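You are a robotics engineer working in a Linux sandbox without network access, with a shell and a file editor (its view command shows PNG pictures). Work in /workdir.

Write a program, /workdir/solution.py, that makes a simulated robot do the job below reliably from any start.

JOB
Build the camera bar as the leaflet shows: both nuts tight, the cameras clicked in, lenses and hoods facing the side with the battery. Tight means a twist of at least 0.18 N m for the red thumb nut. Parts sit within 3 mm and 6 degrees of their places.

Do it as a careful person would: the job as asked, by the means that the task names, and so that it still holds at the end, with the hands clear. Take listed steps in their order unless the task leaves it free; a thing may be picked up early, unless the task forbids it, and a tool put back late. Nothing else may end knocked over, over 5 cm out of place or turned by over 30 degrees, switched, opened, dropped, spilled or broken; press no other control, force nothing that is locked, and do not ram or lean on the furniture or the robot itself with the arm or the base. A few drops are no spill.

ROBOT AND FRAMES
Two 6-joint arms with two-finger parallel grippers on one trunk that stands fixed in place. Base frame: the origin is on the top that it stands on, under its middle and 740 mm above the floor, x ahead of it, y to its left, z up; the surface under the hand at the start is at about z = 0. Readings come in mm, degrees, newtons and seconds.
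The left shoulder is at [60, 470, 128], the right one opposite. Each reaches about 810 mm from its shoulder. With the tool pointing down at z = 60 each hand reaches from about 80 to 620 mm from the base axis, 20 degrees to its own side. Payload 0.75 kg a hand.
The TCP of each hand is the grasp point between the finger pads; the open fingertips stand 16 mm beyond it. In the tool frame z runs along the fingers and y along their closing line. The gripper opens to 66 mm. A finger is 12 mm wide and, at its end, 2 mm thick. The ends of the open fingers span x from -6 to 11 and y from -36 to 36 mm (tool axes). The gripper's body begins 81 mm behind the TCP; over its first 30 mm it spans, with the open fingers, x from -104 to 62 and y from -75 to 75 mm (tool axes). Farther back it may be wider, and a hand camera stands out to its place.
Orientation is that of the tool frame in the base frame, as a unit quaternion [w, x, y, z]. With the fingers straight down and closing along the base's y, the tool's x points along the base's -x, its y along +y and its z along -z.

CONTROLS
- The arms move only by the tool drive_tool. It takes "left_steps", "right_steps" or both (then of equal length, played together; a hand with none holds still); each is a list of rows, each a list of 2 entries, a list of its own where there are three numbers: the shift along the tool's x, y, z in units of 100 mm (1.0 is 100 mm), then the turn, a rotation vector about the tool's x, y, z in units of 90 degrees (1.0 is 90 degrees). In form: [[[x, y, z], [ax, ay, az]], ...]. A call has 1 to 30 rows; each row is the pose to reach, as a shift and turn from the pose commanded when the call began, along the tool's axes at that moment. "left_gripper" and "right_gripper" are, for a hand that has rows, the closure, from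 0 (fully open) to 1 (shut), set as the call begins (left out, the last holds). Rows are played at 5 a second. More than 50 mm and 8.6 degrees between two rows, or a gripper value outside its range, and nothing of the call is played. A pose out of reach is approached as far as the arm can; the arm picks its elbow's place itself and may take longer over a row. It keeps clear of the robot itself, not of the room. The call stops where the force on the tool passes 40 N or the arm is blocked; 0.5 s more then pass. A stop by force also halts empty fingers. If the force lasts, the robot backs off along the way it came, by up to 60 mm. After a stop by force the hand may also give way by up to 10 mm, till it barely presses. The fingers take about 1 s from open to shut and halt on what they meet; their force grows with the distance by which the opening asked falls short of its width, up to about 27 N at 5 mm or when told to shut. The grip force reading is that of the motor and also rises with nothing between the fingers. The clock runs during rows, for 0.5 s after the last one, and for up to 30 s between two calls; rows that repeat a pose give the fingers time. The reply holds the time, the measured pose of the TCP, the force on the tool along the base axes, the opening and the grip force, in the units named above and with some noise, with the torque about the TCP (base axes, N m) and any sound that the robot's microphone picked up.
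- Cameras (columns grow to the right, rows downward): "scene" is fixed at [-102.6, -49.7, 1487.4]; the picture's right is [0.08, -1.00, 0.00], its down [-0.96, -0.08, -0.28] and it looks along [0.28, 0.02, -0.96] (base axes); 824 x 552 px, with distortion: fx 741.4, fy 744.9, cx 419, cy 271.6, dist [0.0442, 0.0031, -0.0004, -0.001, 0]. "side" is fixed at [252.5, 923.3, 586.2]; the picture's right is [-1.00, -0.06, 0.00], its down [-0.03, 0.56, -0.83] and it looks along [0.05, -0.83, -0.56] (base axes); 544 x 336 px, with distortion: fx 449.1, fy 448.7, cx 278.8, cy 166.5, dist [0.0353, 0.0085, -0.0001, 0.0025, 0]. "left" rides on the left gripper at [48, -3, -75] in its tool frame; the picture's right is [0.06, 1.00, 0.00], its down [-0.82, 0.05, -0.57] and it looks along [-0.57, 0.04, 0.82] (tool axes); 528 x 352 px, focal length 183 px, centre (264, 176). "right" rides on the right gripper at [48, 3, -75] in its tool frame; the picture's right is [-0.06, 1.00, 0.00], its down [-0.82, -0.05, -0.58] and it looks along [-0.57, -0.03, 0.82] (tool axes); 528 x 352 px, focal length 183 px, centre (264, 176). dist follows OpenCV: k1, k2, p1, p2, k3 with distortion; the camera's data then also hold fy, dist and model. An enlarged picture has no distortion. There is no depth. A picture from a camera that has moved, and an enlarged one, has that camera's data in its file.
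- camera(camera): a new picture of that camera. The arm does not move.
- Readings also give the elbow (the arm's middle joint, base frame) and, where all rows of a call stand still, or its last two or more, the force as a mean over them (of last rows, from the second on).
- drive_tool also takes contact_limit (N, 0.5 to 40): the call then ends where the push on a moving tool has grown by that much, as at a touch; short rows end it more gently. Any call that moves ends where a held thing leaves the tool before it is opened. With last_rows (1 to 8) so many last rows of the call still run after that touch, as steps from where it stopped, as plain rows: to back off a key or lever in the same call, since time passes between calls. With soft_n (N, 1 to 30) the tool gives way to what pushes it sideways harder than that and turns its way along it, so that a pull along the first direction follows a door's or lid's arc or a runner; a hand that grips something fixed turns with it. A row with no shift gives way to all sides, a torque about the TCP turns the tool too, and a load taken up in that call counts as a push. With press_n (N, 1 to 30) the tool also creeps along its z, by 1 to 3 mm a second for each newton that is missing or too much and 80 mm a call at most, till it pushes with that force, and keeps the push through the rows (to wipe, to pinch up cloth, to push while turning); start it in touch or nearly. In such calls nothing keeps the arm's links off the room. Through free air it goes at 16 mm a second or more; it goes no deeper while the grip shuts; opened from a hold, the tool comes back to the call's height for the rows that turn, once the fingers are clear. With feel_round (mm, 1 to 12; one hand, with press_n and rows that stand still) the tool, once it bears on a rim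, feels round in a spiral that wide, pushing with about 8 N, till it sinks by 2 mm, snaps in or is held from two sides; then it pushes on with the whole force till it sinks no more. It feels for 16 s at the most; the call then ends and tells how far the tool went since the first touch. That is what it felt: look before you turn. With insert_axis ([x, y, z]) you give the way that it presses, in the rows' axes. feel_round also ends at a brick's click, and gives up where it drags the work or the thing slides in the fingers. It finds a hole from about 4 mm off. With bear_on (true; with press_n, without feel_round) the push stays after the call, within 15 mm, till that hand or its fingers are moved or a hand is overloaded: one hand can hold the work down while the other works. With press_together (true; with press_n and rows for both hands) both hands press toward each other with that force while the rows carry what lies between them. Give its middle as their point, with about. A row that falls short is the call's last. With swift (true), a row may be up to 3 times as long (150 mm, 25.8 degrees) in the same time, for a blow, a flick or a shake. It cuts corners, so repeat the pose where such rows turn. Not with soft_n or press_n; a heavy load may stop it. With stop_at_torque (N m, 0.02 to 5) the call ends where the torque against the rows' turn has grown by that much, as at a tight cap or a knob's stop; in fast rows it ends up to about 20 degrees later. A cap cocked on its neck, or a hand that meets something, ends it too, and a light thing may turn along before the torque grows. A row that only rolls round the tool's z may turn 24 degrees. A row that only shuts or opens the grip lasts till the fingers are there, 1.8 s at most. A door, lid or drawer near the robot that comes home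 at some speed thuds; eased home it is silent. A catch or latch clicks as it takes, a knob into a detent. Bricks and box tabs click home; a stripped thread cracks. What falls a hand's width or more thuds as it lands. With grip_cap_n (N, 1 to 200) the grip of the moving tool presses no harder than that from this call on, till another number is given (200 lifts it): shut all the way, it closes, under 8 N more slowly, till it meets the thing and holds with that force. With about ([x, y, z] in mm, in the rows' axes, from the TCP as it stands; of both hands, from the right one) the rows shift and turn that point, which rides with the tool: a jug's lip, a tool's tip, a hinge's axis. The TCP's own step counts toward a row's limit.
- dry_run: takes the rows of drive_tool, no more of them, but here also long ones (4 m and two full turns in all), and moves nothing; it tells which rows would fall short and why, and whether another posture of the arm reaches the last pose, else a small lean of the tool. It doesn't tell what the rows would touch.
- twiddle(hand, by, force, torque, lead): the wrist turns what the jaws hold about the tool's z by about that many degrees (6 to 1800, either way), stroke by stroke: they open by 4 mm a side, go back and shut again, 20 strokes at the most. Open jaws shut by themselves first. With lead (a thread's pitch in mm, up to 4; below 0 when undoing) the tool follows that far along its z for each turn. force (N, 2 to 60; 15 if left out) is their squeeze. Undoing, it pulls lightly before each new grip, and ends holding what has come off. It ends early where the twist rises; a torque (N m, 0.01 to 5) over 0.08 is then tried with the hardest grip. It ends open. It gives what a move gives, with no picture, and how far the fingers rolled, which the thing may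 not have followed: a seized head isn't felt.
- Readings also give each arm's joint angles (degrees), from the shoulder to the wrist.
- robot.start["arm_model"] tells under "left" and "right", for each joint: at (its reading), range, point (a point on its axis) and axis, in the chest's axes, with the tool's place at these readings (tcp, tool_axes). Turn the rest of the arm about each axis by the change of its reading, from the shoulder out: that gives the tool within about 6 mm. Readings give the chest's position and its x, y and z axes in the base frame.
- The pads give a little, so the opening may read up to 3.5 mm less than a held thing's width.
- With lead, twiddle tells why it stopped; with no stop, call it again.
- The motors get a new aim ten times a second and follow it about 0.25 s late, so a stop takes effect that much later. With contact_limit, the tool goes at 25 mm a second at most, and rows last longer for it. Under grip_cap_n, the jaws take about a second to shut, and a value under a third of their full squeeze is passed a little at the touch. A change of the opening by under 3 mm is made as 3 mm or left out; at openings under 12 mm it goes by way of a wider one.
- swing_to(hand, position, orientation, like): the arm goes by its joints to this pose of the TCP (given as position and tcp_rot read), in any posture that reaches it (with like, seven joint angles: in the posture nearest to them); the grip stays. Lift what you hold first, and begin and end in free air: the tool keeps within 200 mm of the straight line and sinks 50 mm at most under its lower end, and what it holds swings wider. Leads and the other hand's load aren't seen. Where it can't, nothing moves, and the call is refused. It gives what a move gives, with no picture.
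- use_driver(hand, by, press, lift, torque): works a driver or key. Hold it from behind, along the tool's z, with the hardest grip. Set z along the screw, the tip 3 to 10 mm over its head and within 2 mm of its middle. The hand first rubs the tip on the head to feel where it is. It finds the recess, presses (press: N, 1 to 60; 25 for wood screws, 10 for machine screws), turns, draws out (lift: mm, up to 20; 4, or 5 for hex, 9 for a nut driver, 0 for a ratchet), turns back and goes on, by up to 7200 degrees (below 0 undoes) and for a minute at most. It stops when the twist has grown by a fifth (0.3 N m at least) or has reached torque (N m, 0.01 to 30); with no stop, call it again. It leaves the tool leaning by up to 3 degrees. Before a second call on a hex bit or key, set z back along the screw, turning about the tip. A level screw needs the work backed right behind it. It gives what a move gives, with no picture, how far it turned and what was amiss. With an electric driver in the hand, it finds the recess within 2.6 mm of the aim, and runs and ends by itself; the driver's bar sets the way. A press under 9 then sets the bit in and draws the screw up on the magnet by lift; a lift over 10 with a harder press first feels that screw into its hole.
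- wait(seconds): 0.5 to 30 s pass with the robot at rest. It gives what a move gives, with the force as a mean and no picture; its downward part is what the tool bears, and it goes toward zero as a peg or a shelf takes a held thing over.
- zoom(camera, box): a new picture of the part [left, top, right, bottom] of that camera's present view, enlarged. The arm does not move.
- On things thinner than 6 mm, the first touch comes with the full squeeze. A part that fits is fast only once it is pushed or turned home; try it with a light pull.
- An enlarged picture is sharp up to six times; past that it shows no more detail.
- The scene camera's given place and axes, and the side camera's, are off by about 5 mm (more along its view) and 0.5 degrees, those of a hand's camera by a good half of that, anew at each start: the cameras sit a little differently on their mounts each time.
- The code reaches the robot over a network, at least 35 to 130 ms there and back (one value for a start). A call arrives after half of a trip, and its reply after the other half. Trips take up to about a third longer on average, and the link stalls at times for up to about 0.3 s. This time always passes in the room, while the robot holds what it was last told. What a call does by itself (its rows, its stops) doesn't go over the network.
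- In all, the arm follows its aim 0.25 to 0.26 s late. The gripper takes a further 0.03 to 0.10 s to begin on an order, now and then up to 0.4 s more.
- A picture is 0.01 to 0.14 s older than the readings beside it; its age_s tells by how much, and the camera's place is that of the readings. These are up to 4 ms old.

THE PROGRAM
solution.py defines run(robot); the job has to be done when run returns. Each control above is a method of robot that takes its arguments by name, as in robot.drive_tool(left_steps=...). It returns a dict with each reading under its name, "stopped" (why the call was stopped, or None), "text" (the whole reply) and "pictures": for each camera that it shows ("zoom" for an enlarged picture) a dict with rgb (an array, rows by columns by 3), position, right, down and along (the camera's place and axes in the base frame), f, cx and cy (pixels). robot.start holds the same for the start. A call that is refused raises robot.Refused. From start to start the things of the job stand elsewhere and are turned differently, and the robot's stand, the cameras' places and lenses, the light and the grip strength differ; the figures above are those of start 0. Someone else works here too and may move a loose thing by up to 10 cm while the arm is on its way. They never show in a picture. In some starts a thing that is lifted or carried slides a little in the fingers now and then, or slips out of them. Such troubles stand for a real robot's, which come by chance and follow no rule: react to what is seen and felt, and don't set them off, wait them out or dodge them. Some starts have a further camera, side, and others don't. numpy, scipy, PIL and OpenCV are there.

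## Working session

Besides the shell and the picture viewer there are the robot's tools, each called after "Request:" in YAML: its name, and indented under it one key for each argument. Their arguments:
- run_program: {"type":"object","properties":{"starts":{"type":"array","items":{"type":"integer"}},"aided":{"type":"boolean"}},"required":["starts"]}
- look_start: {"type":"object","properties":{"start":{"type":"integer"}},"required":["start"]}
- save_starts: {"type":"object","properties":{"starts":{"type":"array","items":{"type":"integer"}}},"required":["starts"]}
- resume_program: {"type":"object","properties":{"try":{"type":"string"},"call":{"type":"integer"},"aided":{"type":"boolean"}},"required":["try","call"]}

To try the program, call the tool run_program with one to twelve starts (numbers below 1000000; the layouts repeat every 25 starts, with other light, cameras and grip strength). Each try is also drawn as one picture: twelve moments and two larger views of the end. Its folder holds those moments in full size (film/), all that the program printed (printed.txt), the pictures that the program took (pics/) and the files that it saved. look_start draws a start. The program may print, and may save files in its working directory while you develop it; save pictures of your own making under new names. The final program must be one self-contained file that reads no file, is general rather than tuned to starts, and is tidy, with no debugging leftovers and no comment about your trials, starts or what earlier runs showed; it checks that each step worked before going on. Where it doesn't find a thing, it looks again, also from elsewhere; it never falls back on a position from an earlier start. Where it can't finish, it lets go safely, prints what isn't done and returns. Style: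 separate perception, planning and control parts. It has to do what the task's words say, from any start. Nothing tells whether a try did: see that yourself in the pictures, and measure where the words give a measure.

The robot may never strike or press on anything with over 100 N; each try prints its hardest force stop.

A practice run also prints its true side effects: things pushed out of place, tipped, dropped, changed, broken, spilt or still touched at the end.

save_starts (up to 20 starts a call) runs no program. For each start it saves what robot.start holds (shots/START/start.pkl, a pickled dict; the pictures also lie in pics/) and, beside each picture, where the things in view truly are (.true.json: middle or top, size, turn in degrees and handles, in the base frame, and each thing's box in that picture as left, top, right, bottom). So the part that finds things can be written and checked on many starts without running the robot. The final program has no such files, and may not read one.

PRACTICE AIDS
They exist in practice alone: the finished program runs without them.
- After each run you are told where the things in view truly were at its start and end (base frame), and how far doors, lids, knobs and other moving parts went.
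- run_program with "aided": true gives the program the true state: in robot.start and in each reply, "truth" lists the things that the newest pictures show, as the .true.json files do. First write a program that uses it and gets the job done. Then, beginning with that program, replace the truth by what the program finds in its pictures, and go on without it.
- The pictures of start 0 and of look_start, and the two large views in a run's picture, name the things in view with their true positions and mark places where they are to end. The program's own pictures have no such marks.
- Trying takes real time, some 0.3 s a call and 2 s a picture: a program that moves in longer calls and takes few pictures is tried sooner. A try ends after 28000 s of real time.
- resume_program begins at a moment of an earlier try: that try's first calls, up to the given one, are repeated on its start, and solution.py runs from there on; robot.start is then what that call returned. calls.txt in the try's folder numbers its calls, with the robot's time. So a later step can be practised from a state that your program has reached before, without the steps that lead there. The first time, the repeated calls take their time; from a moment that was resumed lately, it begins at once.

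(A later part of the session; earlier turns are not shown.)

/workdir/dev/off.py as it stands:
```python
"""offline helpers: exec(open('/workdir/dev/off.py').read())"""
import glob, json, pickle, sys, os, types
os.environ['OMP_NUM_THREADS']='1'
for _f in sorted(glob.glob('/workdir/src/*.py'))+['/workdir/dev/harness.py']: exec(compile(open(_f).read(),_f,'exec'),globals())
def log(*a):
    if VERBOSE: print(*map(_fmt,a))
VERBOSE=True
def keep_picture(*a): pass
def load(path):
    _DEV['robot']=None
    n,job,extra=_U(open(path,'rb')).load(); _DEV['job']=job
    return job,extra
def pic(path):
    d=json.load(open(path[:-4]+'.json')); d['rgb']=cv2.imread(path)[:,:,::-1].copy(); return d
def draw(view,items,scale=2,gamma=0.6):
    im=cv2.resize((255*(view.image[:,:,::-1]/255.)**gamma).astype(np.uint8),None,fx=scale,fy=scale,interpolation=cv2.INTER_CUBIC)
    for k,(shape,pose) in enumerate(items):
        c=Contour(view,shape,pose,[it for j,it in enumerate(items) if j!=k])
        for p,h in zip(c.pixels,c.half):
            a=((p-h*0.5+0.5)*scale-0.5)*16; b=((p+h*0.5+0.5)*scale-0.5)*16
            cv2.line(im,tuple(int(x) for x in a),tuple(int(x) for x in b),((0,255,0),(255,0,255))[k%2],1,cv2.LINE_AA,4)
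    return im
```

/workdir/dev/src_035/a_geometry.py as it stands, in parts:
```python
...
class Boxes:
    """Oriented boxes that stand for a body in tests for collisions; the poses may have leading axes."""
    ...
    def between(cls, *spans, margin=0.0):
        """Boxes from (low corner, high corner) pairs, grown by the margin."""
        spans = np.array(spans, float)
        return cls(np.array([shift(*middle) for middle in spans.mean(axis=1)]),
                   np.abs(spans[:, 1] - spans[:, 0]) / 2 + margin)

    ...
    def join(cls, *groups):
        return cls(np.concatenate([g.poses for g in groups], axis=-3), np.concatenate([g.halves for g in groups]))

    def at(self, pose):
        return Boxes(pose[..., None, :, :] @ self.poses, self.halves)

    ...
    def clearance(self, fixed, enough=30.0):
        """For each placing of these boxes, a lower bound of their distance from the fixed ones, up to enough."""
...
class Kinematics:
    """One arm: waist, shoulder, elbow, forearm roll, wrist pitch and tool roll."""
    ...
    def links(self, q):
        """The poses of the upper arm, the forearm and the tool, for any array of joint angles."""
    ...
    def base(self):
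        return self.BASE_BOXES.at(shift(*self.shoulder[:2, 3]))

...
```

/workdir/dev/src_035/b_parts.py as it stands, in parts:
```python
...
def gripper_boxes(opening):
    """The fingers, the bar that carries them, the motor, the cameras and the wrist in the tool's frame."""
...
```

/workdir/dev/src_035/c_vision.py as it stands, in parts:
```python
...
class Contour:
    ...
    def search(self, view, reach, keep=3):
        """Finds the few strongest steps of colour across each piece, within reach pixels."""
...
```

```bash
cd /workdir && cat /tmp/probe.py; cat > /tmp/sc.py <<'EOF'
exec(open('/workdir/dev/off.py').read())
import re
start=pickle.load(open('/workdir/shots/2/start.pkl','rb'))
k=Kinematics('right',start)
qs=[]
for l in open('/workdir/runs/037_start2/printed.txt'):
    m=re.search(r'array\(\[(.*)\]\)',l)
    if m and 'blocked' in l: qs.append([float(x) for x in m.group(1).split(',')])
qs=np.array(qs)
hand=gripper_boxes(66)
for q in qs:
    up,fore,tool=k.links(q)
    h=hand.at(tool)
    a=h.clearance(k.base(),99.)
    b=h.clearance(k.UPPER_BOXES.at(up),99.)
    low=Boxes.between(((-35,-58,-35),(35,58,70))).at(up)
    c=h.clearance(low,99.)
    each=[Boxes(h.poses[i:i+1],h.halves[i:i+1]).clearance(Boxes.join(k.base(),k.UPPER_BOXES.at(up),low),99.) for i in range(len(h.halves))]
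    f=k.FORE_BOXES.at(fore).clearance(k.base(),99.)
    print(q, 'base %.0f upper %.0f low %.0f fore %.0f'%(a,b,c,f), 'box',int(np.argmin(each)), 'tcp', (tool[:3,3]-k.shoulder[:3,3]).round(), 'r %.0f'%np.hypot(*(tool[:2,3]-k.shoulder[:2,3])))
EOF
python3 /tmp/sc.py
```

```text
def run(robot):
    _DEV["robot"] = robot
    robot.start.setdefault("arm_model", _pickle.load(open('/workdir/shots/2/start.pkl','rb'))["arm_model"])
    st = _pickle.load(open('/workdir/shots/2/start.pkl','rb'))
    robot.start["pictures"] = st["pictures"]
    job = Job(robot); _DEV["job"] = job
    arm = job.arms["left"]
    print(arm.read_joints)
    arm.unstretch(); print(arm.read_joints)
    arm.unstretch(); print(arm.read_joints)
    job.mover.park(arm); print(arm.read_joints)
    arm = job.arms["right"]
    job.mover.park(arm)
    k = arm.nominal
    q0 = np.array([40, -10, 100, 0, 80, 0.])
    job.mover.travel(arm, q0)
    rng = np.random.default_rng(1)
    for t in range(70):
        roll, lean, side, z = rng.uniform(-160, 160), rng.uniform(-35, 35), rng.uniform(-30, 30), rng.uniform(15, 120)
        waist = rng.uniform(-10, 80)
        poses = np.array([k.shoulder @ turn(2, waist) @ shift(r, 0, z - 128) @ turn(1, 180 + lean) @ turn(0, side) @ turn(2, roll) for r in np.arange(300, 90, -7.5)])
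        q = k.solve(poses); ok = np.cumprod(k.room(q) > 0).astype(bool)
        if ok.sum() < 4: continue
        poses, q = poses[ok], q[ok]
        steps = [inverse(arm.aim) @ p for p in poses]
        rows = [[(s[:3, 3] / 100).tolist(), (rotation_vector(s) / 90).tolist()] for s in steps]
        try: text = robot.dry_run(right_steps=rows)["text"]
        except robot.Refused as e: print(e); continue
        b = k.body(q, gripper_boxes(66)); c = Boxes(b.poses[:, 4:], b.halves[4:]).clearance(k.base(), 60)
        import re
        m = re.search(r"row (\d+): the arm would meet", text)
        if t < 3: print(text[:400])
        print(int(roll), int(lean), int(side), int(z), 'min', c.min().round(), 'blocked', None if not m else (c[int(m.group(1)) - 2].round(), c[int(m.group(1)) - 1].round(), q[int(m.group(1)) - 1].round()))
[-13. -18. 144.   3.  77. -30.] base 27 upper 99 low 47 fore 99 box 20 tcp [128. -19. -56.] r 129
[  4. -35. 147.  10.  73.  65.] base 8 upper 80 low 27 fore 99 box 16 tcp [136.  43. -29.] r 142
[ 62. -20. 153.  15.  54.  47.] base 5 upper 99 low 41 fore 71 box 3 tcp [ 35. 154. -97.] r 158
[ 71.  -9. 143.  -4.  70.  51.] base 20 upper 99 low 59 fore 99 box 0 tcp [ 60. 135. -85.] r 147
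[ 86. -27. 159. -17.  56.  35.] base -4 upper 91 low 18 fore 48 box 20 tcp [ 56. 113. -99.] r 126
[-13. -27. 146.  11.  86.  38.] base -15 upper 70 low 9 fore 99 box 5 tcp [103.  15. -29.] r 104
[  55.  -24.  144.  -11.   91. -113.] base -11 upper 54 low 8 fore 99 box 13 tcp [ 84.  53. -20.] r 99
[ 98. -55. 157. -17.  63. -42.] base -23 upper 81 low 3 fore 79 box 16 tcp [ 33. 141. -27.] r 145
[ 70. -22. 150. -24.  64. -72.] base 18 upper 86 low 43 fore 86 box 16 tcp [119. 113. -67.] r 164
[   0.  -11.  145.   13.   74. -161.] base 12 upper 50 low 46 fore 99 box 8 tcp [127.  43. -75.] r 134
[ 93. -33. 152. -23.  70.  90.] base -2 upper 72 low 17 fore 86 box 16 tcp [ 67. 129. -46.] r 145
[  23.  -43.  154.    7.   61. -130.] base -4 upper 66 low 20 fore 83 box 16 tcp [127.  77. -44.] r 149
[ 43. -13. 146.  -9.  74.  42.] base 20 upper 96 low 38 fore 99 box 8 tcp [109.  60. -75.] r 125
[ 92. -25. 146. -22.  80. -23.] base 10 upper 88 low 29 fore 99 box 13 tcp [ 69. 123. -32.] r 141
[ 61. -23. 145. -20.  76. 116.] base 21 upper 82 low 38 fore 99 box 16 tcp [124.  87. -40.] r 152
[ 29. -37. 156. -25.  57. 132.] base 1 upper 87 low 18 fore 67 box 16 tcp [166.  11. -56.] r 167
[ 43. -10. 137.  -4.  87. -30.] base 32 upper 98 low 59 fore 99 box 13 tcp [108.  82. -40.] r 135
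[110. -17. 154. -32.  56.  -7.] base 14 upper 99 low 54 fore 65 box 12 tcp [ 32. 168. -93.] r 171
[ 36. -32. 155. -14.  50. 104.] base 12 upper 99 low 35 fore 70 box 16 tcp [159.  70. -72.] r 174
[-42. -48. 152.  17.  82.  42.] base -29 upper 59 low -14 fore 99 box 6 tcp [105. -17. -18.] r 106
[ 32. -16. 141.   7.  92. -73.] base -2 upper 64 low 19 fore 99 box 13 tcp [ 73.  74. -26.] r 104
[-17. -29. 145.   7.  75.  87.] base 10 upper 85 low 36 fore 99 box 16 tcp [140. -18. -35.] r 141
[ 98. -42. 156. -20.  69.  60.] base 0 upper 64 low 2 fore 72 box 20 tcp [ 48. 119. -48.] r 129
[ -2. -30. 145.  11.  75.  57.] base 13 upper 86 low 34 fore 99 box 6 tcp [141.  32. -31.] r 145
[  40.  -20.  143.   -1.   89. -134.] base -3 upper 62 low 18 fore 99 box 13 tcp [ 78.  61. -30.] r 99
[ -13.   -5.  138.   12.   83. -125.] base 34 upper 90 low 59 fore 99 box 13 tcp [144.   9. -59.] r 144
[-22. -16. 157.  41.  43.   8.] base 22 upper 99 low 62 fore 51 box 6 tcp [ 196.   17. -107.] r 197
[  70.  -49.  150.    3.   82. -104.] base -31 upper 52 low -7 fore 99 box 13 tcp [ 23.  94. -15.] r 97
[ 19. -35. 147. -13.  89. 123.] base -26 upper 47 low -4 fore 99 box 5 tcp [ 95. -15. -14.] r 96
[  10.  -38.  154.   29.   71. -128.] base -12 upper 64 low 12 fore 79 box 16 tcp [100. 111. -35.] r 149
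[ 53.  -8. 151.   6.  65. -24.] base -11 upper 94 low 43 fore 78 box 8 tcp [  48.   95. -110.] r 106
[ 75. -40. 159. -39.  75. -63.] base -24 upper 45 low -9 fore 54 box 16 tcp [140.  53. -34.] r 150
[  10.  -47.  151.   12.   71. -139.] base -6 upper 53 low 15 fore 99 box 14 tcp [122.  61. -19.] r 136
[   6.   -3.  143.   -4.   70. -127.] base 7 upper 88 low 59 fore 99 box 8 tcp [ 138.    1. -100.] r 138
[ 74. -14. 140. -16.  82. 122.] base 29 upper 85 low 51 fore 99 box 5 tcp [ 91. 118. -41.] r 149
[ 32. -28. 149.  -4.  63. -66.] base 15 upper 88 low 44 fore 95 box 16 tcp [138.  72. -61.] r 156
[ -7. -20. 142.   1.  91.  22.] base 4 upper 69 low 24 fore 99 box 0 tcp [ 99.  -9. -24.] r 99
[ 34. -22. 151.  -8.  56. -24.] base 19 upper 99 low 59 fore 82 box 11 tcp [145.  70. -86.] r 161
[ 57.  -7. 157. -59.  45.  -3.] base 26 upper 99 low 64 fore 50 box 16 tcp [ 200.   85. -113.] r 217
[ 34. -17. 149. -18.  60. -44.] base 13 upper 98 low 53 fore 89 box 10 tcp [159.  43. -85.] r 165
[ 38. -29. 148.  13.  87.  77.] base -24 upper 47 low -5 fore 99 box 5 tcp [ 39.  87. -29.] r 95
[  17.  -14.  147.   17.   62. -129.] base 17 upper 99 low 60 fore 96 box 10 tcp [136.  96. -86.] r 166
[ 64. -33. 159.  -3.  53.  13.] base -3 upper 99 low 19 fore 49 box 20 tcp [ 66. 116. -92.] r 133
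```

```bash
cd /workdir && grep -n -A3 "pressed" runs/034_start*/log.txt | grep -E "pressed|eased" | cut -c1-150 | head -60; grep -c swing_to runs/034_start8/replies.txt
```

```text
runs/034_start1/log.txt:587: 632   pressed 16 [313.08 132.92 189.58] [3.2 -0.2 18.7]
runs/034_start1/log.txt:589: 633   pressed 24 [313.98 134.03 188.09] [1.7 1.7 27.8]
runs/034_start1/log.txt-590- 634   eased [313.23 133.16 188.62] [1.2 -0.1 6.7]
runs/034_start1/log.txt:650: 684   pressed 16 [316.25 22.2 189.82] [3.9 -6.8 19.4]
runs/034_start1/log.txt:651: 685   pressed 24 [316.8 22.49 189.23] [3.6 -5 28.6]
runs/034_start1/log.txt:653: 686   pressed 30 [317.2 21.7 186.9] [3.4 -5.7 33.9]
runs/034_start1/log.txt-654- 687   eased [316.15 21.37 186.65] [-2.6 4.7 5.8]
runs/034_start1/log.txt:772: 802   pressed 16 [319.66 -90.43 189.58] [0.8 1.3 17.6]
runs/034_start1/log.txt:774: 803   pressed 24 [321.13 -91.27 187.83] [0.5 -0.8 27.8]
runs/034_start1/log.txt-775- 804   eased [320.38 -89.97 188.68] [-0.1 -0.6 7.2]
runs/034_start10/log.txt:487: 534   pressed 16 [342.31 65.13 188.69] [5 -6 18.8]
runs/034_start10/log.txt:489: 535   pressed 24 [343.42 66.48 187.06] [3.3 -3.3 27.6]
runs/034_start10/log.txt-490- 536   eased [343.53 65.6 187.4] [2.5 -1.6 9.6]
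runs/034_start10/log.txt:578: 615   pressed 16 [346.27 -48.46 189.59] [1.2 3 16.7]
runs/034_start10/log.txt:580: 616   pressed 24 [348.07 -47.57 187.82] [0.7 1.7 27.5]
runs/034_start10/log.txt-581- 617   eased [347.2 -47.34 188.07] [-2.6 -3.1 5.5]
runs/034_start10/log.txt:812: 775   pressed 16 [345.08 -158.93 187.93] [2.5 1.5 17.4]
runs/034_start10/log.txt-813- 776   eased [342.83 -158.55 189.08] [-2 -1.8 -0.3]
runs/034_start12/log.txt:420: 491   pressed 12 [366.1 111.58 148.01] [6.5 5.5 12.5]
runs/034_start12/log.txt-421- 492   eased [365.43 110.79 148.78] [1.7 -1.5 4.3]
runs/034_start12/log.txt:472: 530   pressed 12 [367.55 5.3 147.05] [4.8 4.6 14.1]
runs/034_start12/log.txt-473- 531   eased [367.33 5.33 147.14] [2.1 4.2 6.3]
runs/034_start12/log.txt:619: 643   pressed 16 [367.09 117.69 188.13] [3.1 -1.5 18.6]
runs/034_start12/log.txt-620- 644   eased [366.24 117.26 188.53] [1.5 -0.4 4.3]
runs/034_start12/log.txt:692: 705   pressed 16 [364.65 7.46 188.84] [2.4 -4.5 16.4]
runs/034_start12/log.txt:693: 706   pressed 24 [366.5 8.02 188.17] [0.9 -0.7 24.7]
runs/034_start12/log.txt:695: 707   pressed 30 [368.9 7.26 185.94] [-2.1 -1.4 32.9]
runs/034_start12/log.txt-696- 708   eased [365.97 7 185.87] [-3.2 7.4 3.7]
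runs/034_start12/log.txt:787: 787   pressed 16 [367.74 -105.82 189.87] [3.1 2.8 19.4]
runs/034_start12/log.txt:789: 788   pressed 24 [368.5 -106.4 187.63] [1.9 0.6 27.6]
runs/034_start12/log.txt-790- 789   eased [368.27 -105.98 188.05] [1.1 -0.1 8.3]
runs/034_start25/log.txt:704: 871   pressed 16 [251.81 1.22 179.65] [0.1 -0.6 17.5]
runs/034_start25/log.txt:706: 872   pressed 24 [251.66 -0.92 178.34] [-1.6 -0.2 27.2]
runs/034_start25/log.txt-707- 873   eased [251.51 3.49 179.02] [-3.2 1.6 4.2]
runs/034_start25/log.txt:773: 932   pressed 16 [361.69 -0.6 177.35] [1.6 -3.3 14.9]
runs/034_start25/log.txt:775: 933   pressed 24 [361.89 -3.24 175.69] [0.6 -1.1 25.1]
runs/034_start25/log.txt-776- 934   eased [361.57 0.49 176.38] [-3.1 0.2 4]
runs/034_start25/log.txt:854:1005   pressed 16 [472.23 4.2 176.03] [6.4 -4.3 14.2]
runs/034_start25/log.txt:856:1006   pressed 24 [472.64 1.67 173.98] [2.9 -2.7 23.1]
runs/034_start25/log.txt-857-1007   eased [472.07 4.09 174.98] [-7.2 3.9 4.2]
runs/034_start25/log.txt:941:1069   pressed 12 [361.78 -12.33 219.98] [-1.2 -1.7 10.5]
runs/034_start25/log.txt-942-1070   eased [361.13 -13.53 219.97] [-5.9 -9.7 1.5]
runs/034_start25/log.txt:1215:1362   pressed 12 [471.66 8.56 230.95] [2.3 1 14.3]
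runs/034_start25/log.txt-1216-1363   eased [470.6 8.98 230.81] [-4.9 3 2.4]
runs/034_start25/log.txt:1514:1644   pressed 12 [473.82 1.28 218.22] [3.1 -2.3 12.9]
runs/034_start25/log.txt-1515-1645   eased [474.25 1.47 218.35] [-3.2 0.4 6.6]
runs/034_start31/log.txt:510: 584   pressed 16 [195.38 104.82 189.15] [0 1 18.1]
runs/034_start31/log.txt:512: 585   pressed 24 [194.47 103.75 187.64] [0 -0.4 28.2]
runs/034_start31/log.txt-513- 586   eased [195.25 104.71 188.58] [-1.1 0.7 3.2]
runs/034_start31/log.txt:626: 678   pressed 16 [299.93 70.12 187.66] [2.7 -4.1 18.7]
runs/034_start31/log.txt:628: 679   pressed 24 [299.5 69.88 186.03] [2.9 -4.1 28.8]
runs/034_start31/log.txt-629- 680   eased [300.01 70.03 186.39] [0.1 1 6.9]
runs/034_start31/log.txt:696: 735   pressed 16 [406.1 37.22 175.45] [4.4 1.2 17.6]
runs/034_start31/log.txt:698: 736   pressed 24 [405.95 36.39 173.32] [4.4 3.1 25.7]
runs/034_start31/log.txt-699- 737   eased [405.67 38.23 174.73] [-6.5 3.9 3.3]
runs/034_start8/log.txt:183: 205   pressed 12 [252.68 -42.44 124.68] [5 -7.6 14.3]
runs/034_start8/log.txt-184- 206   eased [251.45 -40.47 124.84] [0.1 1.3 5.9]
runs/034_start8/log.txt:644: 715   pressed 16 [410.97 -46.26 176.4] [6.2 -5.4 15.1]
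runs/034_start8/log.txt:645: 716   pressed 24 [411.11 -48.48 175.13] [4.9 -2.7 24.4]
runs/034_start8/log.txt:647: 717   pressed 30 [412.43 -50.7 172.51] [4 -2 31.6]
8
```

```bash
cd /workdir && grep -n -A14 "^ 7[78][0-9]   pressed" runs/034_start8/log.txt | cut -c1-170 | head -30; grep -A1 -E "^(78[0-9]|79[0-2]) (drive|swing)" runs/034_start8/replies.txt | sed -e 's/left_joint.*right_position/ R/' | cut -c1-420 | head -40
```

```text
725: 781   pressed 16 [302.24 -45.47 191.22] [2.8 5.3 20.3]
726- 782     ! drive_tool None ['heard: snap']
727: 782   pressed 24 [301.93 -44.87 190.06] [1.2 4.1 28.1]
728- 783   eased [302.45 -44.87 190.41] [-1 -2.4 7.4]
729- 786 == checkpoint camera sim 1505 s, real 1856 s, cpu 149 s
730- 786   plan camera [90.31 -239.26 14.68] right cost 5.2 last tilt 51/38 end [193 -39 137] w 52
731- 786   travel right [27 2 139 43 78 -147] 3
732- 789   inspect camera 0.84 84.64 [-0.35 -0.07 0.69 -0.03 0.21 0.04]
733- 789    spots camera 1 [0.02 0 0.01]
734- 789    spots camera 3 [0.01 0.04 0.02]
735- 789    neighbour tray 0.71 70.49 [1.81 -5.08 1.09 -0.36 0.21 0.51]
736- 789   plan camera [89.97 -239.31 14.6] right cost 6.3 last tilt 45/45 end [193 -39 137] w 52
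737- 792   inspect camera 0.84 86.55 [0.01 0.01 0.81 -0.05 0.19 -0.02]
738- 792    spots camera 1 [0.02 0 0.01]
739- 792    spots camera 3 [0.02 0.04 0.02]
740- 792    neighbour tray 0.62 54.84 [-0.7 -0.76 0.08 0.06 0.08 0.04]
741- 793    settle [-1.99 -0.16 -0.91 -0.05 0.36 0.24]
781 drive_tool {'press_n': 16, 'insert_axis': [0.002465581731694712, -0.00418247874644554, 0.9999882138196728]} 
    time: 1496.1 | left_position: [389.5, 423.5, 806.1] | left_tcp_rot: [0.874, 0.027, 0.481, -0.069] | left_wrist_force: [0.2, 0.1, -0.3] | left_mean force: [0.22, -0.09, 0.27] | left_ft_torque: [-0.01, 0.01, 0.0] | left_width: 61.2 | left_finger_force: 0.0 |  R: [306.6, -41.9, 191.2] | right_tcp_rot: [0.012, -0.67, 0.742, 0.0] | right_wrist_force: [2.8, 5.3, 20.3] | right_mean force: [1.65, 3.73, 19.5] | right_ft_t
782 drive_tool {'press_n': 24, 'insert_axis': [0.002465581731694712, -0.00418247874644554, 0.9999882138196728]} 
    time: 1498.3 | left_position: [389.5, 423.5, 806.1] | left_tcp_rot: [0.874, 0.027, 0.481, -0.069] | left_wrist_force: [0.2, -0.3, 0.0] | left_mean force: [-0.05, 0.02, 0.24] | left_ft_torque: [-0.03, 0.03, -0.04] | left_width: 61.2 | left_finger_force: 0.0 |  R: [306.4, -41.3, 190.2] | right_tcp_rot: [0.022, -0.67, 0.742, 0.004] | right_wrist_force: [1.2, 4.1, 28.1] | right_mean force: [1.26, 3.56, 25.57] | right
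783 drive_tool {'press_n': 1, 'insert_axis': [0.002465581731694712, -0.00418247874644554, 0.9999882138196728]} 
    time: 1500.5 | left_position: [389.5, 423.5, 806.1] | left_tcp_rot: [0.874, 0.027, 0.481, -0.069] | left_wrist_force: [0.2, 0.1, -0.3] | left_mean force: [0.24, -0.01, 0.34] | left_ft_torque: [-0.03, -0.01, -0.04] | left_width: 61.2 | left_finger_force: 0.0 |  R: [306.8, -41.3, 190.4] | right_tcp_rot: [0.012, -0.67, 0.743, 0.0] | right_wrist_force: [-1.0, -2.4, 7.4] | right_mean force: [-2.79, -4.88, 7.19] | righ
784 drive_tool {'grip_cap_n': 200.0, 'right_gripper': 0.0757575757575758} 
    time: 1502.0 | left_position: [389.4, 423.5, 806.2] | left_tcp_rot: [0.874, 0.027, 0.481, -0.069] | left_wrist_force: [0.1, -0.6, 0.5] | left_mean force: [0.14, 0.05, 0.39] | left_ft_torque: [-0.05, -0.01, -0.01] | left_width: 61.2 | left_finger_force: 0.0 |  R: [306.8, -40.7, 182.2] | right_tcp_rot: [0.002, -0.67, 0.743, -0.003] | right_wrist_force: [-2.2, -3.5, -0.1] | right_mean force: [-1.58, -2.6, 0.73] | ri
785 drive_tool {} 
    time: 1504.2 | left_position: [389.4, 423.5, 806.2] | left_tcp_rot: [0.874, 0.027, 0.481, -0.069] | left_wrist_force: [-0.9, 0.8, -0.3] | left_mean force: [0.1, 0.09, 0.2] | left_ft_torque: [-0.03, 0.02, -0.01] | left_width: 61.2 | left_finger_force: 0.1 |  R: [308.9, -40.9, 195.3] | right_tcp_rot: [-0.002, -0.67, 0.743, -0.004] | right_wrist_force: [-6.1, -9.4, -4.1] | right_mean force: [-5.85, -9.41, -4.45] | r
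786 swing_to {'hand': 'right', 'position': [310.373670657284, -43.102012976782646, 208.56774402001463], 'orientation': [0.011116208946550061, -0.6680243534896996, 0.7440557662423161, -0.0009538159598253286], 'like': [59.80843717250003, 28.14055550789683, 0.0, 53.470819958701014, -0.4992534049396269, 97.20964780671662, -24.09525120209]} 
    time: 1505.0 | left_position: [389.4, 423.5, 806.2] | left_tcp_rot: [0.874, 0.027, 0.481, -0.069] | left_wrist_force: [-0.5, -0.3, 0.7] | left_ft_torque: [0.0, 0.0, 0.02] | left_width: 61.2 | left_finger_force: 0.2 |  R: [310.0, -41.9, 195.7] | right_tcp_rot: [-0.003, -0.668, 0.744, -0.005] | right_wrist_force: [-2.6, -4.2, -3.6] | right_ft_torque: [0.15, -0.13, 0.0] | right_width: 61.0 | right_finger_force: 0.0 
787 drive_tool {'right_gripper': 0.0757575757575758} 
    time: 1510.4 | left_position: [389.3, 423.5, 806.2] | left_tcp_rot: [0.874, 0.027, 0.481, -0.069] | left_wrist_force: [0.7, -0.2, 0.6] | left_mean force: [-0.09, -0.34, -0.13] | left_ft_torque: [-0.01, 0.0, -0.01] | left_width: 61.2 | left_finger_force: 0.1 |  R: [158.2, -275.9, 72.4] | right_tcp_rot: [-0.108, 0.872, -0.248, -0.409] | right_wrist_force: [5.2, 2.1, -1.5] | right_mean force: [5.06, 2.25, -1.83] | r
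--
790 drive_tool {'right_gripper': 0.0757575757575758} 
    time: 1513.3 | left_position: [389.3, 423.5, 806.2] | left_tcp_rot: [0.874, 0.027, 0.481, -0.069] | left_wrist_force: [-0.2, 0.3, -0.2] | left_mean force: [0.22, 0.1, 0.15] | left_ft_torque: [-0.01, 0.0, 0.01] | left_width: 61.2 | left_finger_force: 0.0 |  R: [127.1, -255.2, 52.0] | right_tcp_rot: [-0.096, 0.892, -0.257, -0.36] | right_wrist_force: [5.2, 3.4, -2.5] | right_mean force: [5.07, 2.31, -2.44] | right_
```

```bash
cd /workdir && grep -l "left the tool" runs/*/log.txt | while read f; do echo "== $f"; grep -B3 -A2 "left the tool" $f | grep -v -E "settle|spots|neighbour" | cut -c1-170 | head -14; done 2>/dev/null | head -120
```

```text
== runs/018_start3/log.txt
 270 grip [-0.27 -0.47 9.99 -1.87 0.77 172.68] lag [-0.04 -1.45 -0.22 -0.08 -0.15 0.07] [0.5 1.1 -0.7] [-0.15, 0.03, 0.01] 23.00 time: 529.5
 271 stroke [-0.74 -0.71 9.63 1.99 -0.56 -146.64] lag [-0.05 -1.42 -0.34 -0.09 -0.15 0.71] [-0.2 -1.4 0.2] [-0.05, -0.07, 0.0] 23.00 time: 535.5
 272 [('camera bar foot', [316.0, -76.0, 20.0], 0, -172.0), ('upright', [265.0, -120.0, 77.0], 0, -173.0), ('upright', [377.0, -105.0, 77.0], 1, 97.0), ('camera rail', [3
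 275     ! drive_tool stopped in row 3 (right hand): the held thing left the tool; the commanded pose is now the measured one []
 275 grip [-0.71 -0.18 12.37 -2 0.32 172.7] lag [-0 -0 0 -0 -0 -0] [2.3 2.8 0.7] [-0.14, 0.1, -0.01] 0.00 time: 542.3 | stopped in row 3 (right hand): the held thing left
 276 stroke [-0.91 0.18 11.87 2.29 0.07 -147.01] lag [0.03 0.01 -0.11 -0.18 0.17 0.39] [-2.7 -3.4 -2.3] [0.17, -0.18, 0.03] 0.00 time: 548.4
 277 [('camera bar foot', [316.0, -76.0, 20.0], 0, -172.0), ('upright', [266.0, -120.0, 77.0], 0, -173.0), ('upright', [376.0, -104.0, 77.0], 0, 99.0), ('camera rail', [3
== runs/031_start5/log.txt
 490     ! drive_tool stopped in row 3 (left hand): the held thing left the tool; the commanded pose is now the measured one []
 492   twists [0 0.05 0.11 0.07 0.01 -0.04 -0.18 -0.2 -0.05 -0.04 0.06 0.23 0.01 0.01 -0]
== runs/031_start6/log.txt
 712   plan camera [298.19 -0.13 420.18] right cost 4.7 relay tilt -/44 end [150 -80 0] w 52
 712   travel right [96 8 126 -63 45 112] 3
 713     ! drive_tool stopped in row 16 (right hand): the held thing left the tool; the commanded pose is now the measured one []
 713 MISHAP the right arm was stopped on its way (stopped in row 16 (right hand): the held thing left the tool; the commanded pose is now the measured one)
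 716   travel right [8 -5 35 0 30 0] 2
 726   review build 0.81 [-0.37 -0.72 -0.59 -0.52 0.27 -0.49]
--
 737   grip 51.00 52.00 [0.17 -2.4 -1.74 -0.15 -0.03 -0.09]
 738     ! drive_tool stopped in row 9 (right hand): the held thing left the tool; the commanded pose is now the measured one []
 738 MISHAP the right hand was stopped (stopped in row 9 (right hand): the held thing left the tool; the commanded pose is now the measured one)
 741   travel right [8 -5 35 0 30 0] 2
 752   review build 0.81 [-0 0.01 0.04 -0.01 0.01 0]
== runs/032_start7/log.txt
 750   refine foot 1 0.82 78.90 [0.05 0.06 -0.02 -0.02 -0.01 0.08]
 750   seat 0.80 62.91 [0.05 -0.5 1.87 -0.23 -0 0.6]
 750   travel left [-51 32 39 -12 92 -144] 2
 751     ! drive_tool stopped in row 7 (left hand): the held thing left the tool; the commanded pose is now the measured one []
 751 MISHAP the left arm was stopped on its way (stopped in row 7 (left hand): the held thing left the tool; the commanded pose is now the measured one)
 753   travel left [-8 -5 35 0 30 0] 2
 763   review build 0.83 [0.21 0.08 -0.42 -0.11 0.16 0.02]
== runs/034_start1/log.txt
 562   grip 51.00 52.00 [-0.25 0.4 0.48 0.09 -0.31 0.06]
 563     ! drive_tool stopped in row 10 (right hand): the held thing left the tool; the commanded pose is now the measured one []
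 563 MISHAP the right hand was stopped (stopped in row 10 (right hand): the held thing left the tool; the commanded pose is now the measured one) 
 566   travel right [8 -5 35 0 30 0] 3
 580   review build 0.82 [0.09 0.3 0.22 0.03 -0.28 -0.03]
== runs/034_start25/log.txt
 634     ! drive_tool stopped in row 13 (right hand): the held thing left the tool; the commanded pose is now the measured one []
 634   turned 0.00 [8.66 -6.95 3.23 11.06 13.17 -83.08] stopped in row 13 (right hand): the held thing left the tool; the commanded pose is now the measured one
== runs/034_start4/log.txt
 128   grip 19.20 20.00 [0.14 -0.07 0.26 -0.01 -0.15 0.34]
 131   held 0.54 70.10 [-3.86 0.56 -1.87 -0.32 -1.07 -0.26]
 131   travel left [-61 50 29 -1 86 6] 2
 132     ! drive_tool stopped in row 5 (left hand): the held thing left the tool; the commanded pose is now the measured one []
 132 MISHAP the left arm was stopped on its way (stopped in row 5 (left hand): the held thing left the tool; the commanded pose is now the measured one) 
 135   travel left [-8 -5 35 0 30 0] 2
 148   review build 0.84 [-0.3 -0.09 0.35 -0.01 0.08 0]
```

```bash
cd /workdir && python3 - <<'EOF'
import json,glob
f=sorted(glob.glob('shots/2/pics/*scene*.true.json'))[0]
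d=json.load(open(f))
print(type(d))
for e in (d if isinstance(d,list) else d.get('things',d))[:40]: print(json.dumps(e)[:260])
EOF
```

```text
<class 'dict'>
{"name": "camera bar foot", "centre": [356.0, -27.0, 20.0], "size": [250.0, 132.0, 40.0], "yaw": -86.0, "tilt": 0, "foot_top_z": [0.0, 40.0], "box": [370, 289, 531, 375]}
{"name": "upright", "centre": [390.0, 365.0, 67.0], "size": [20.0, 20.0, 126.0], "yaw": -90.0, "tilt": 0, "foot_top_z": [4.0, 130.0], "box": [696, 356, 735, 381]}
{"name": "upright", "centre": [390.0, 300.0, 67.0], "size": [20.0, 20.0, 126.0], "yaw": -90.0, "tilt": 0, "foot_top_z": [4.0, 130.0], "box": [653, 353, 687, 377]}
{"name": "camera rail", "centre": [462.0, 265.0, 15.0], "size": [268.0, 36.0, 21.0], "yaw": -90.0, "tilt": 0, "foot_top_z": [4.0, 25.0], "box": [547, 395, 727, 436]}
{"name": "camera cradle", "centre": [220.0, -47.0, 10.0], "size": [59.0, 35.0, 20.0], "yaw": 176.0, "tilt": 0, "foot_top_z": [0.0, 20.0], "box": [432, 229, 458, 268]}
{"name": "sun hood", "centre": [259.0, -357.0, 18.0], "size": [59.0, 50.0, 27.0], "yaw": -102.0, "tilt": 0, "foot_top_z": [4.0, 31.0], "box": [228, 233, 277, 276]}
{"name": "camera cradle", "centre": [268.0, -583.0, 10.0], "size": [59.0, 35.0, 20.0], "yaw": 21.0, "tilt": 0, "foot_top_z": [0.0, 20.0], "box": [98, 230, 126, 271]}
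{"name": "sun hood", "centre": [339.0, -347.0, 18.0], "size": [59.0, 50.0, 27.0], "yaw": 88.0, "tilt": 0, "foot_top_z": [4.0, 31.0], "box": [228, 284, 274, 322]}
{"name": "camera cradle", "centre": [425.0, -250.0, 14.0], "size": [59.0, 35.0, 20.0], "yaw": 96.0, "tilt": 0, "foot_top_z": [4.0, 24.0], "box": [285, 350, 325, 375]}
{"name": "sun hood", "centre": [432.0, -441.0, 18.0], "size": [59.0, 50.0, 27.0], "yaw": -69.0, "tilt": 0, "foot_top_z": [4.0, 31.0], "box": [157, 334, 206, 378]}
{"name": "bar battery", "centre": [273.0, 296.0, 36.0], "size": [28.0, 100.0, 64.0], "yaw": 129.0, "tilt": 0, "foot_top_z": [4.0, 68.0], "box": [629, 259, 694, 327]}
{"name": "green recorder", "centre": [311.0, 176.0, 18.0], "size": [90.0, 50.0, 28.0], "yaw": -50.0, "tilt": 0, "foot_top_z": [4.0, 32.0], "box": [548, 284, 613, 343]}
{"name": "red thumb nut", "centre": [390.0, 225.0, 12.0], "size": [26.0, 26.0, 15.0], "yaw": -90.0, "tilt": 0, "foot_top_z": [4.0, 19.0], "box": [601, 357, 619, 375]}
{"name": "red thumb nut", "centre": [169.0, 304.0, 8.0], "size": [26.0, 26.0, 15.0], "yaw": 71.0, "tilt": 0, "foot_top_z": [0.0, 15.0], "box": [650, 229, 668, 245]}
{"name": "bar camera", "centre": [109.0, -27.0, 14.0], "size": [52.0, 28.0, 62.0], "yaw": -149.0, "tilt": 90, "foot_top_z": [0.0, 28.0], "box": [438, 164, 484, 209]}
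{"name": "bar camera", "centre": [404.0, -543.0, 14.0], "size": [52.0, 28.0, 62.0], "yaw": 111.0, "tilt": 90, "foot_top_z": [0.0, 28.0], "box": [98, 309, 143, 357]}
```

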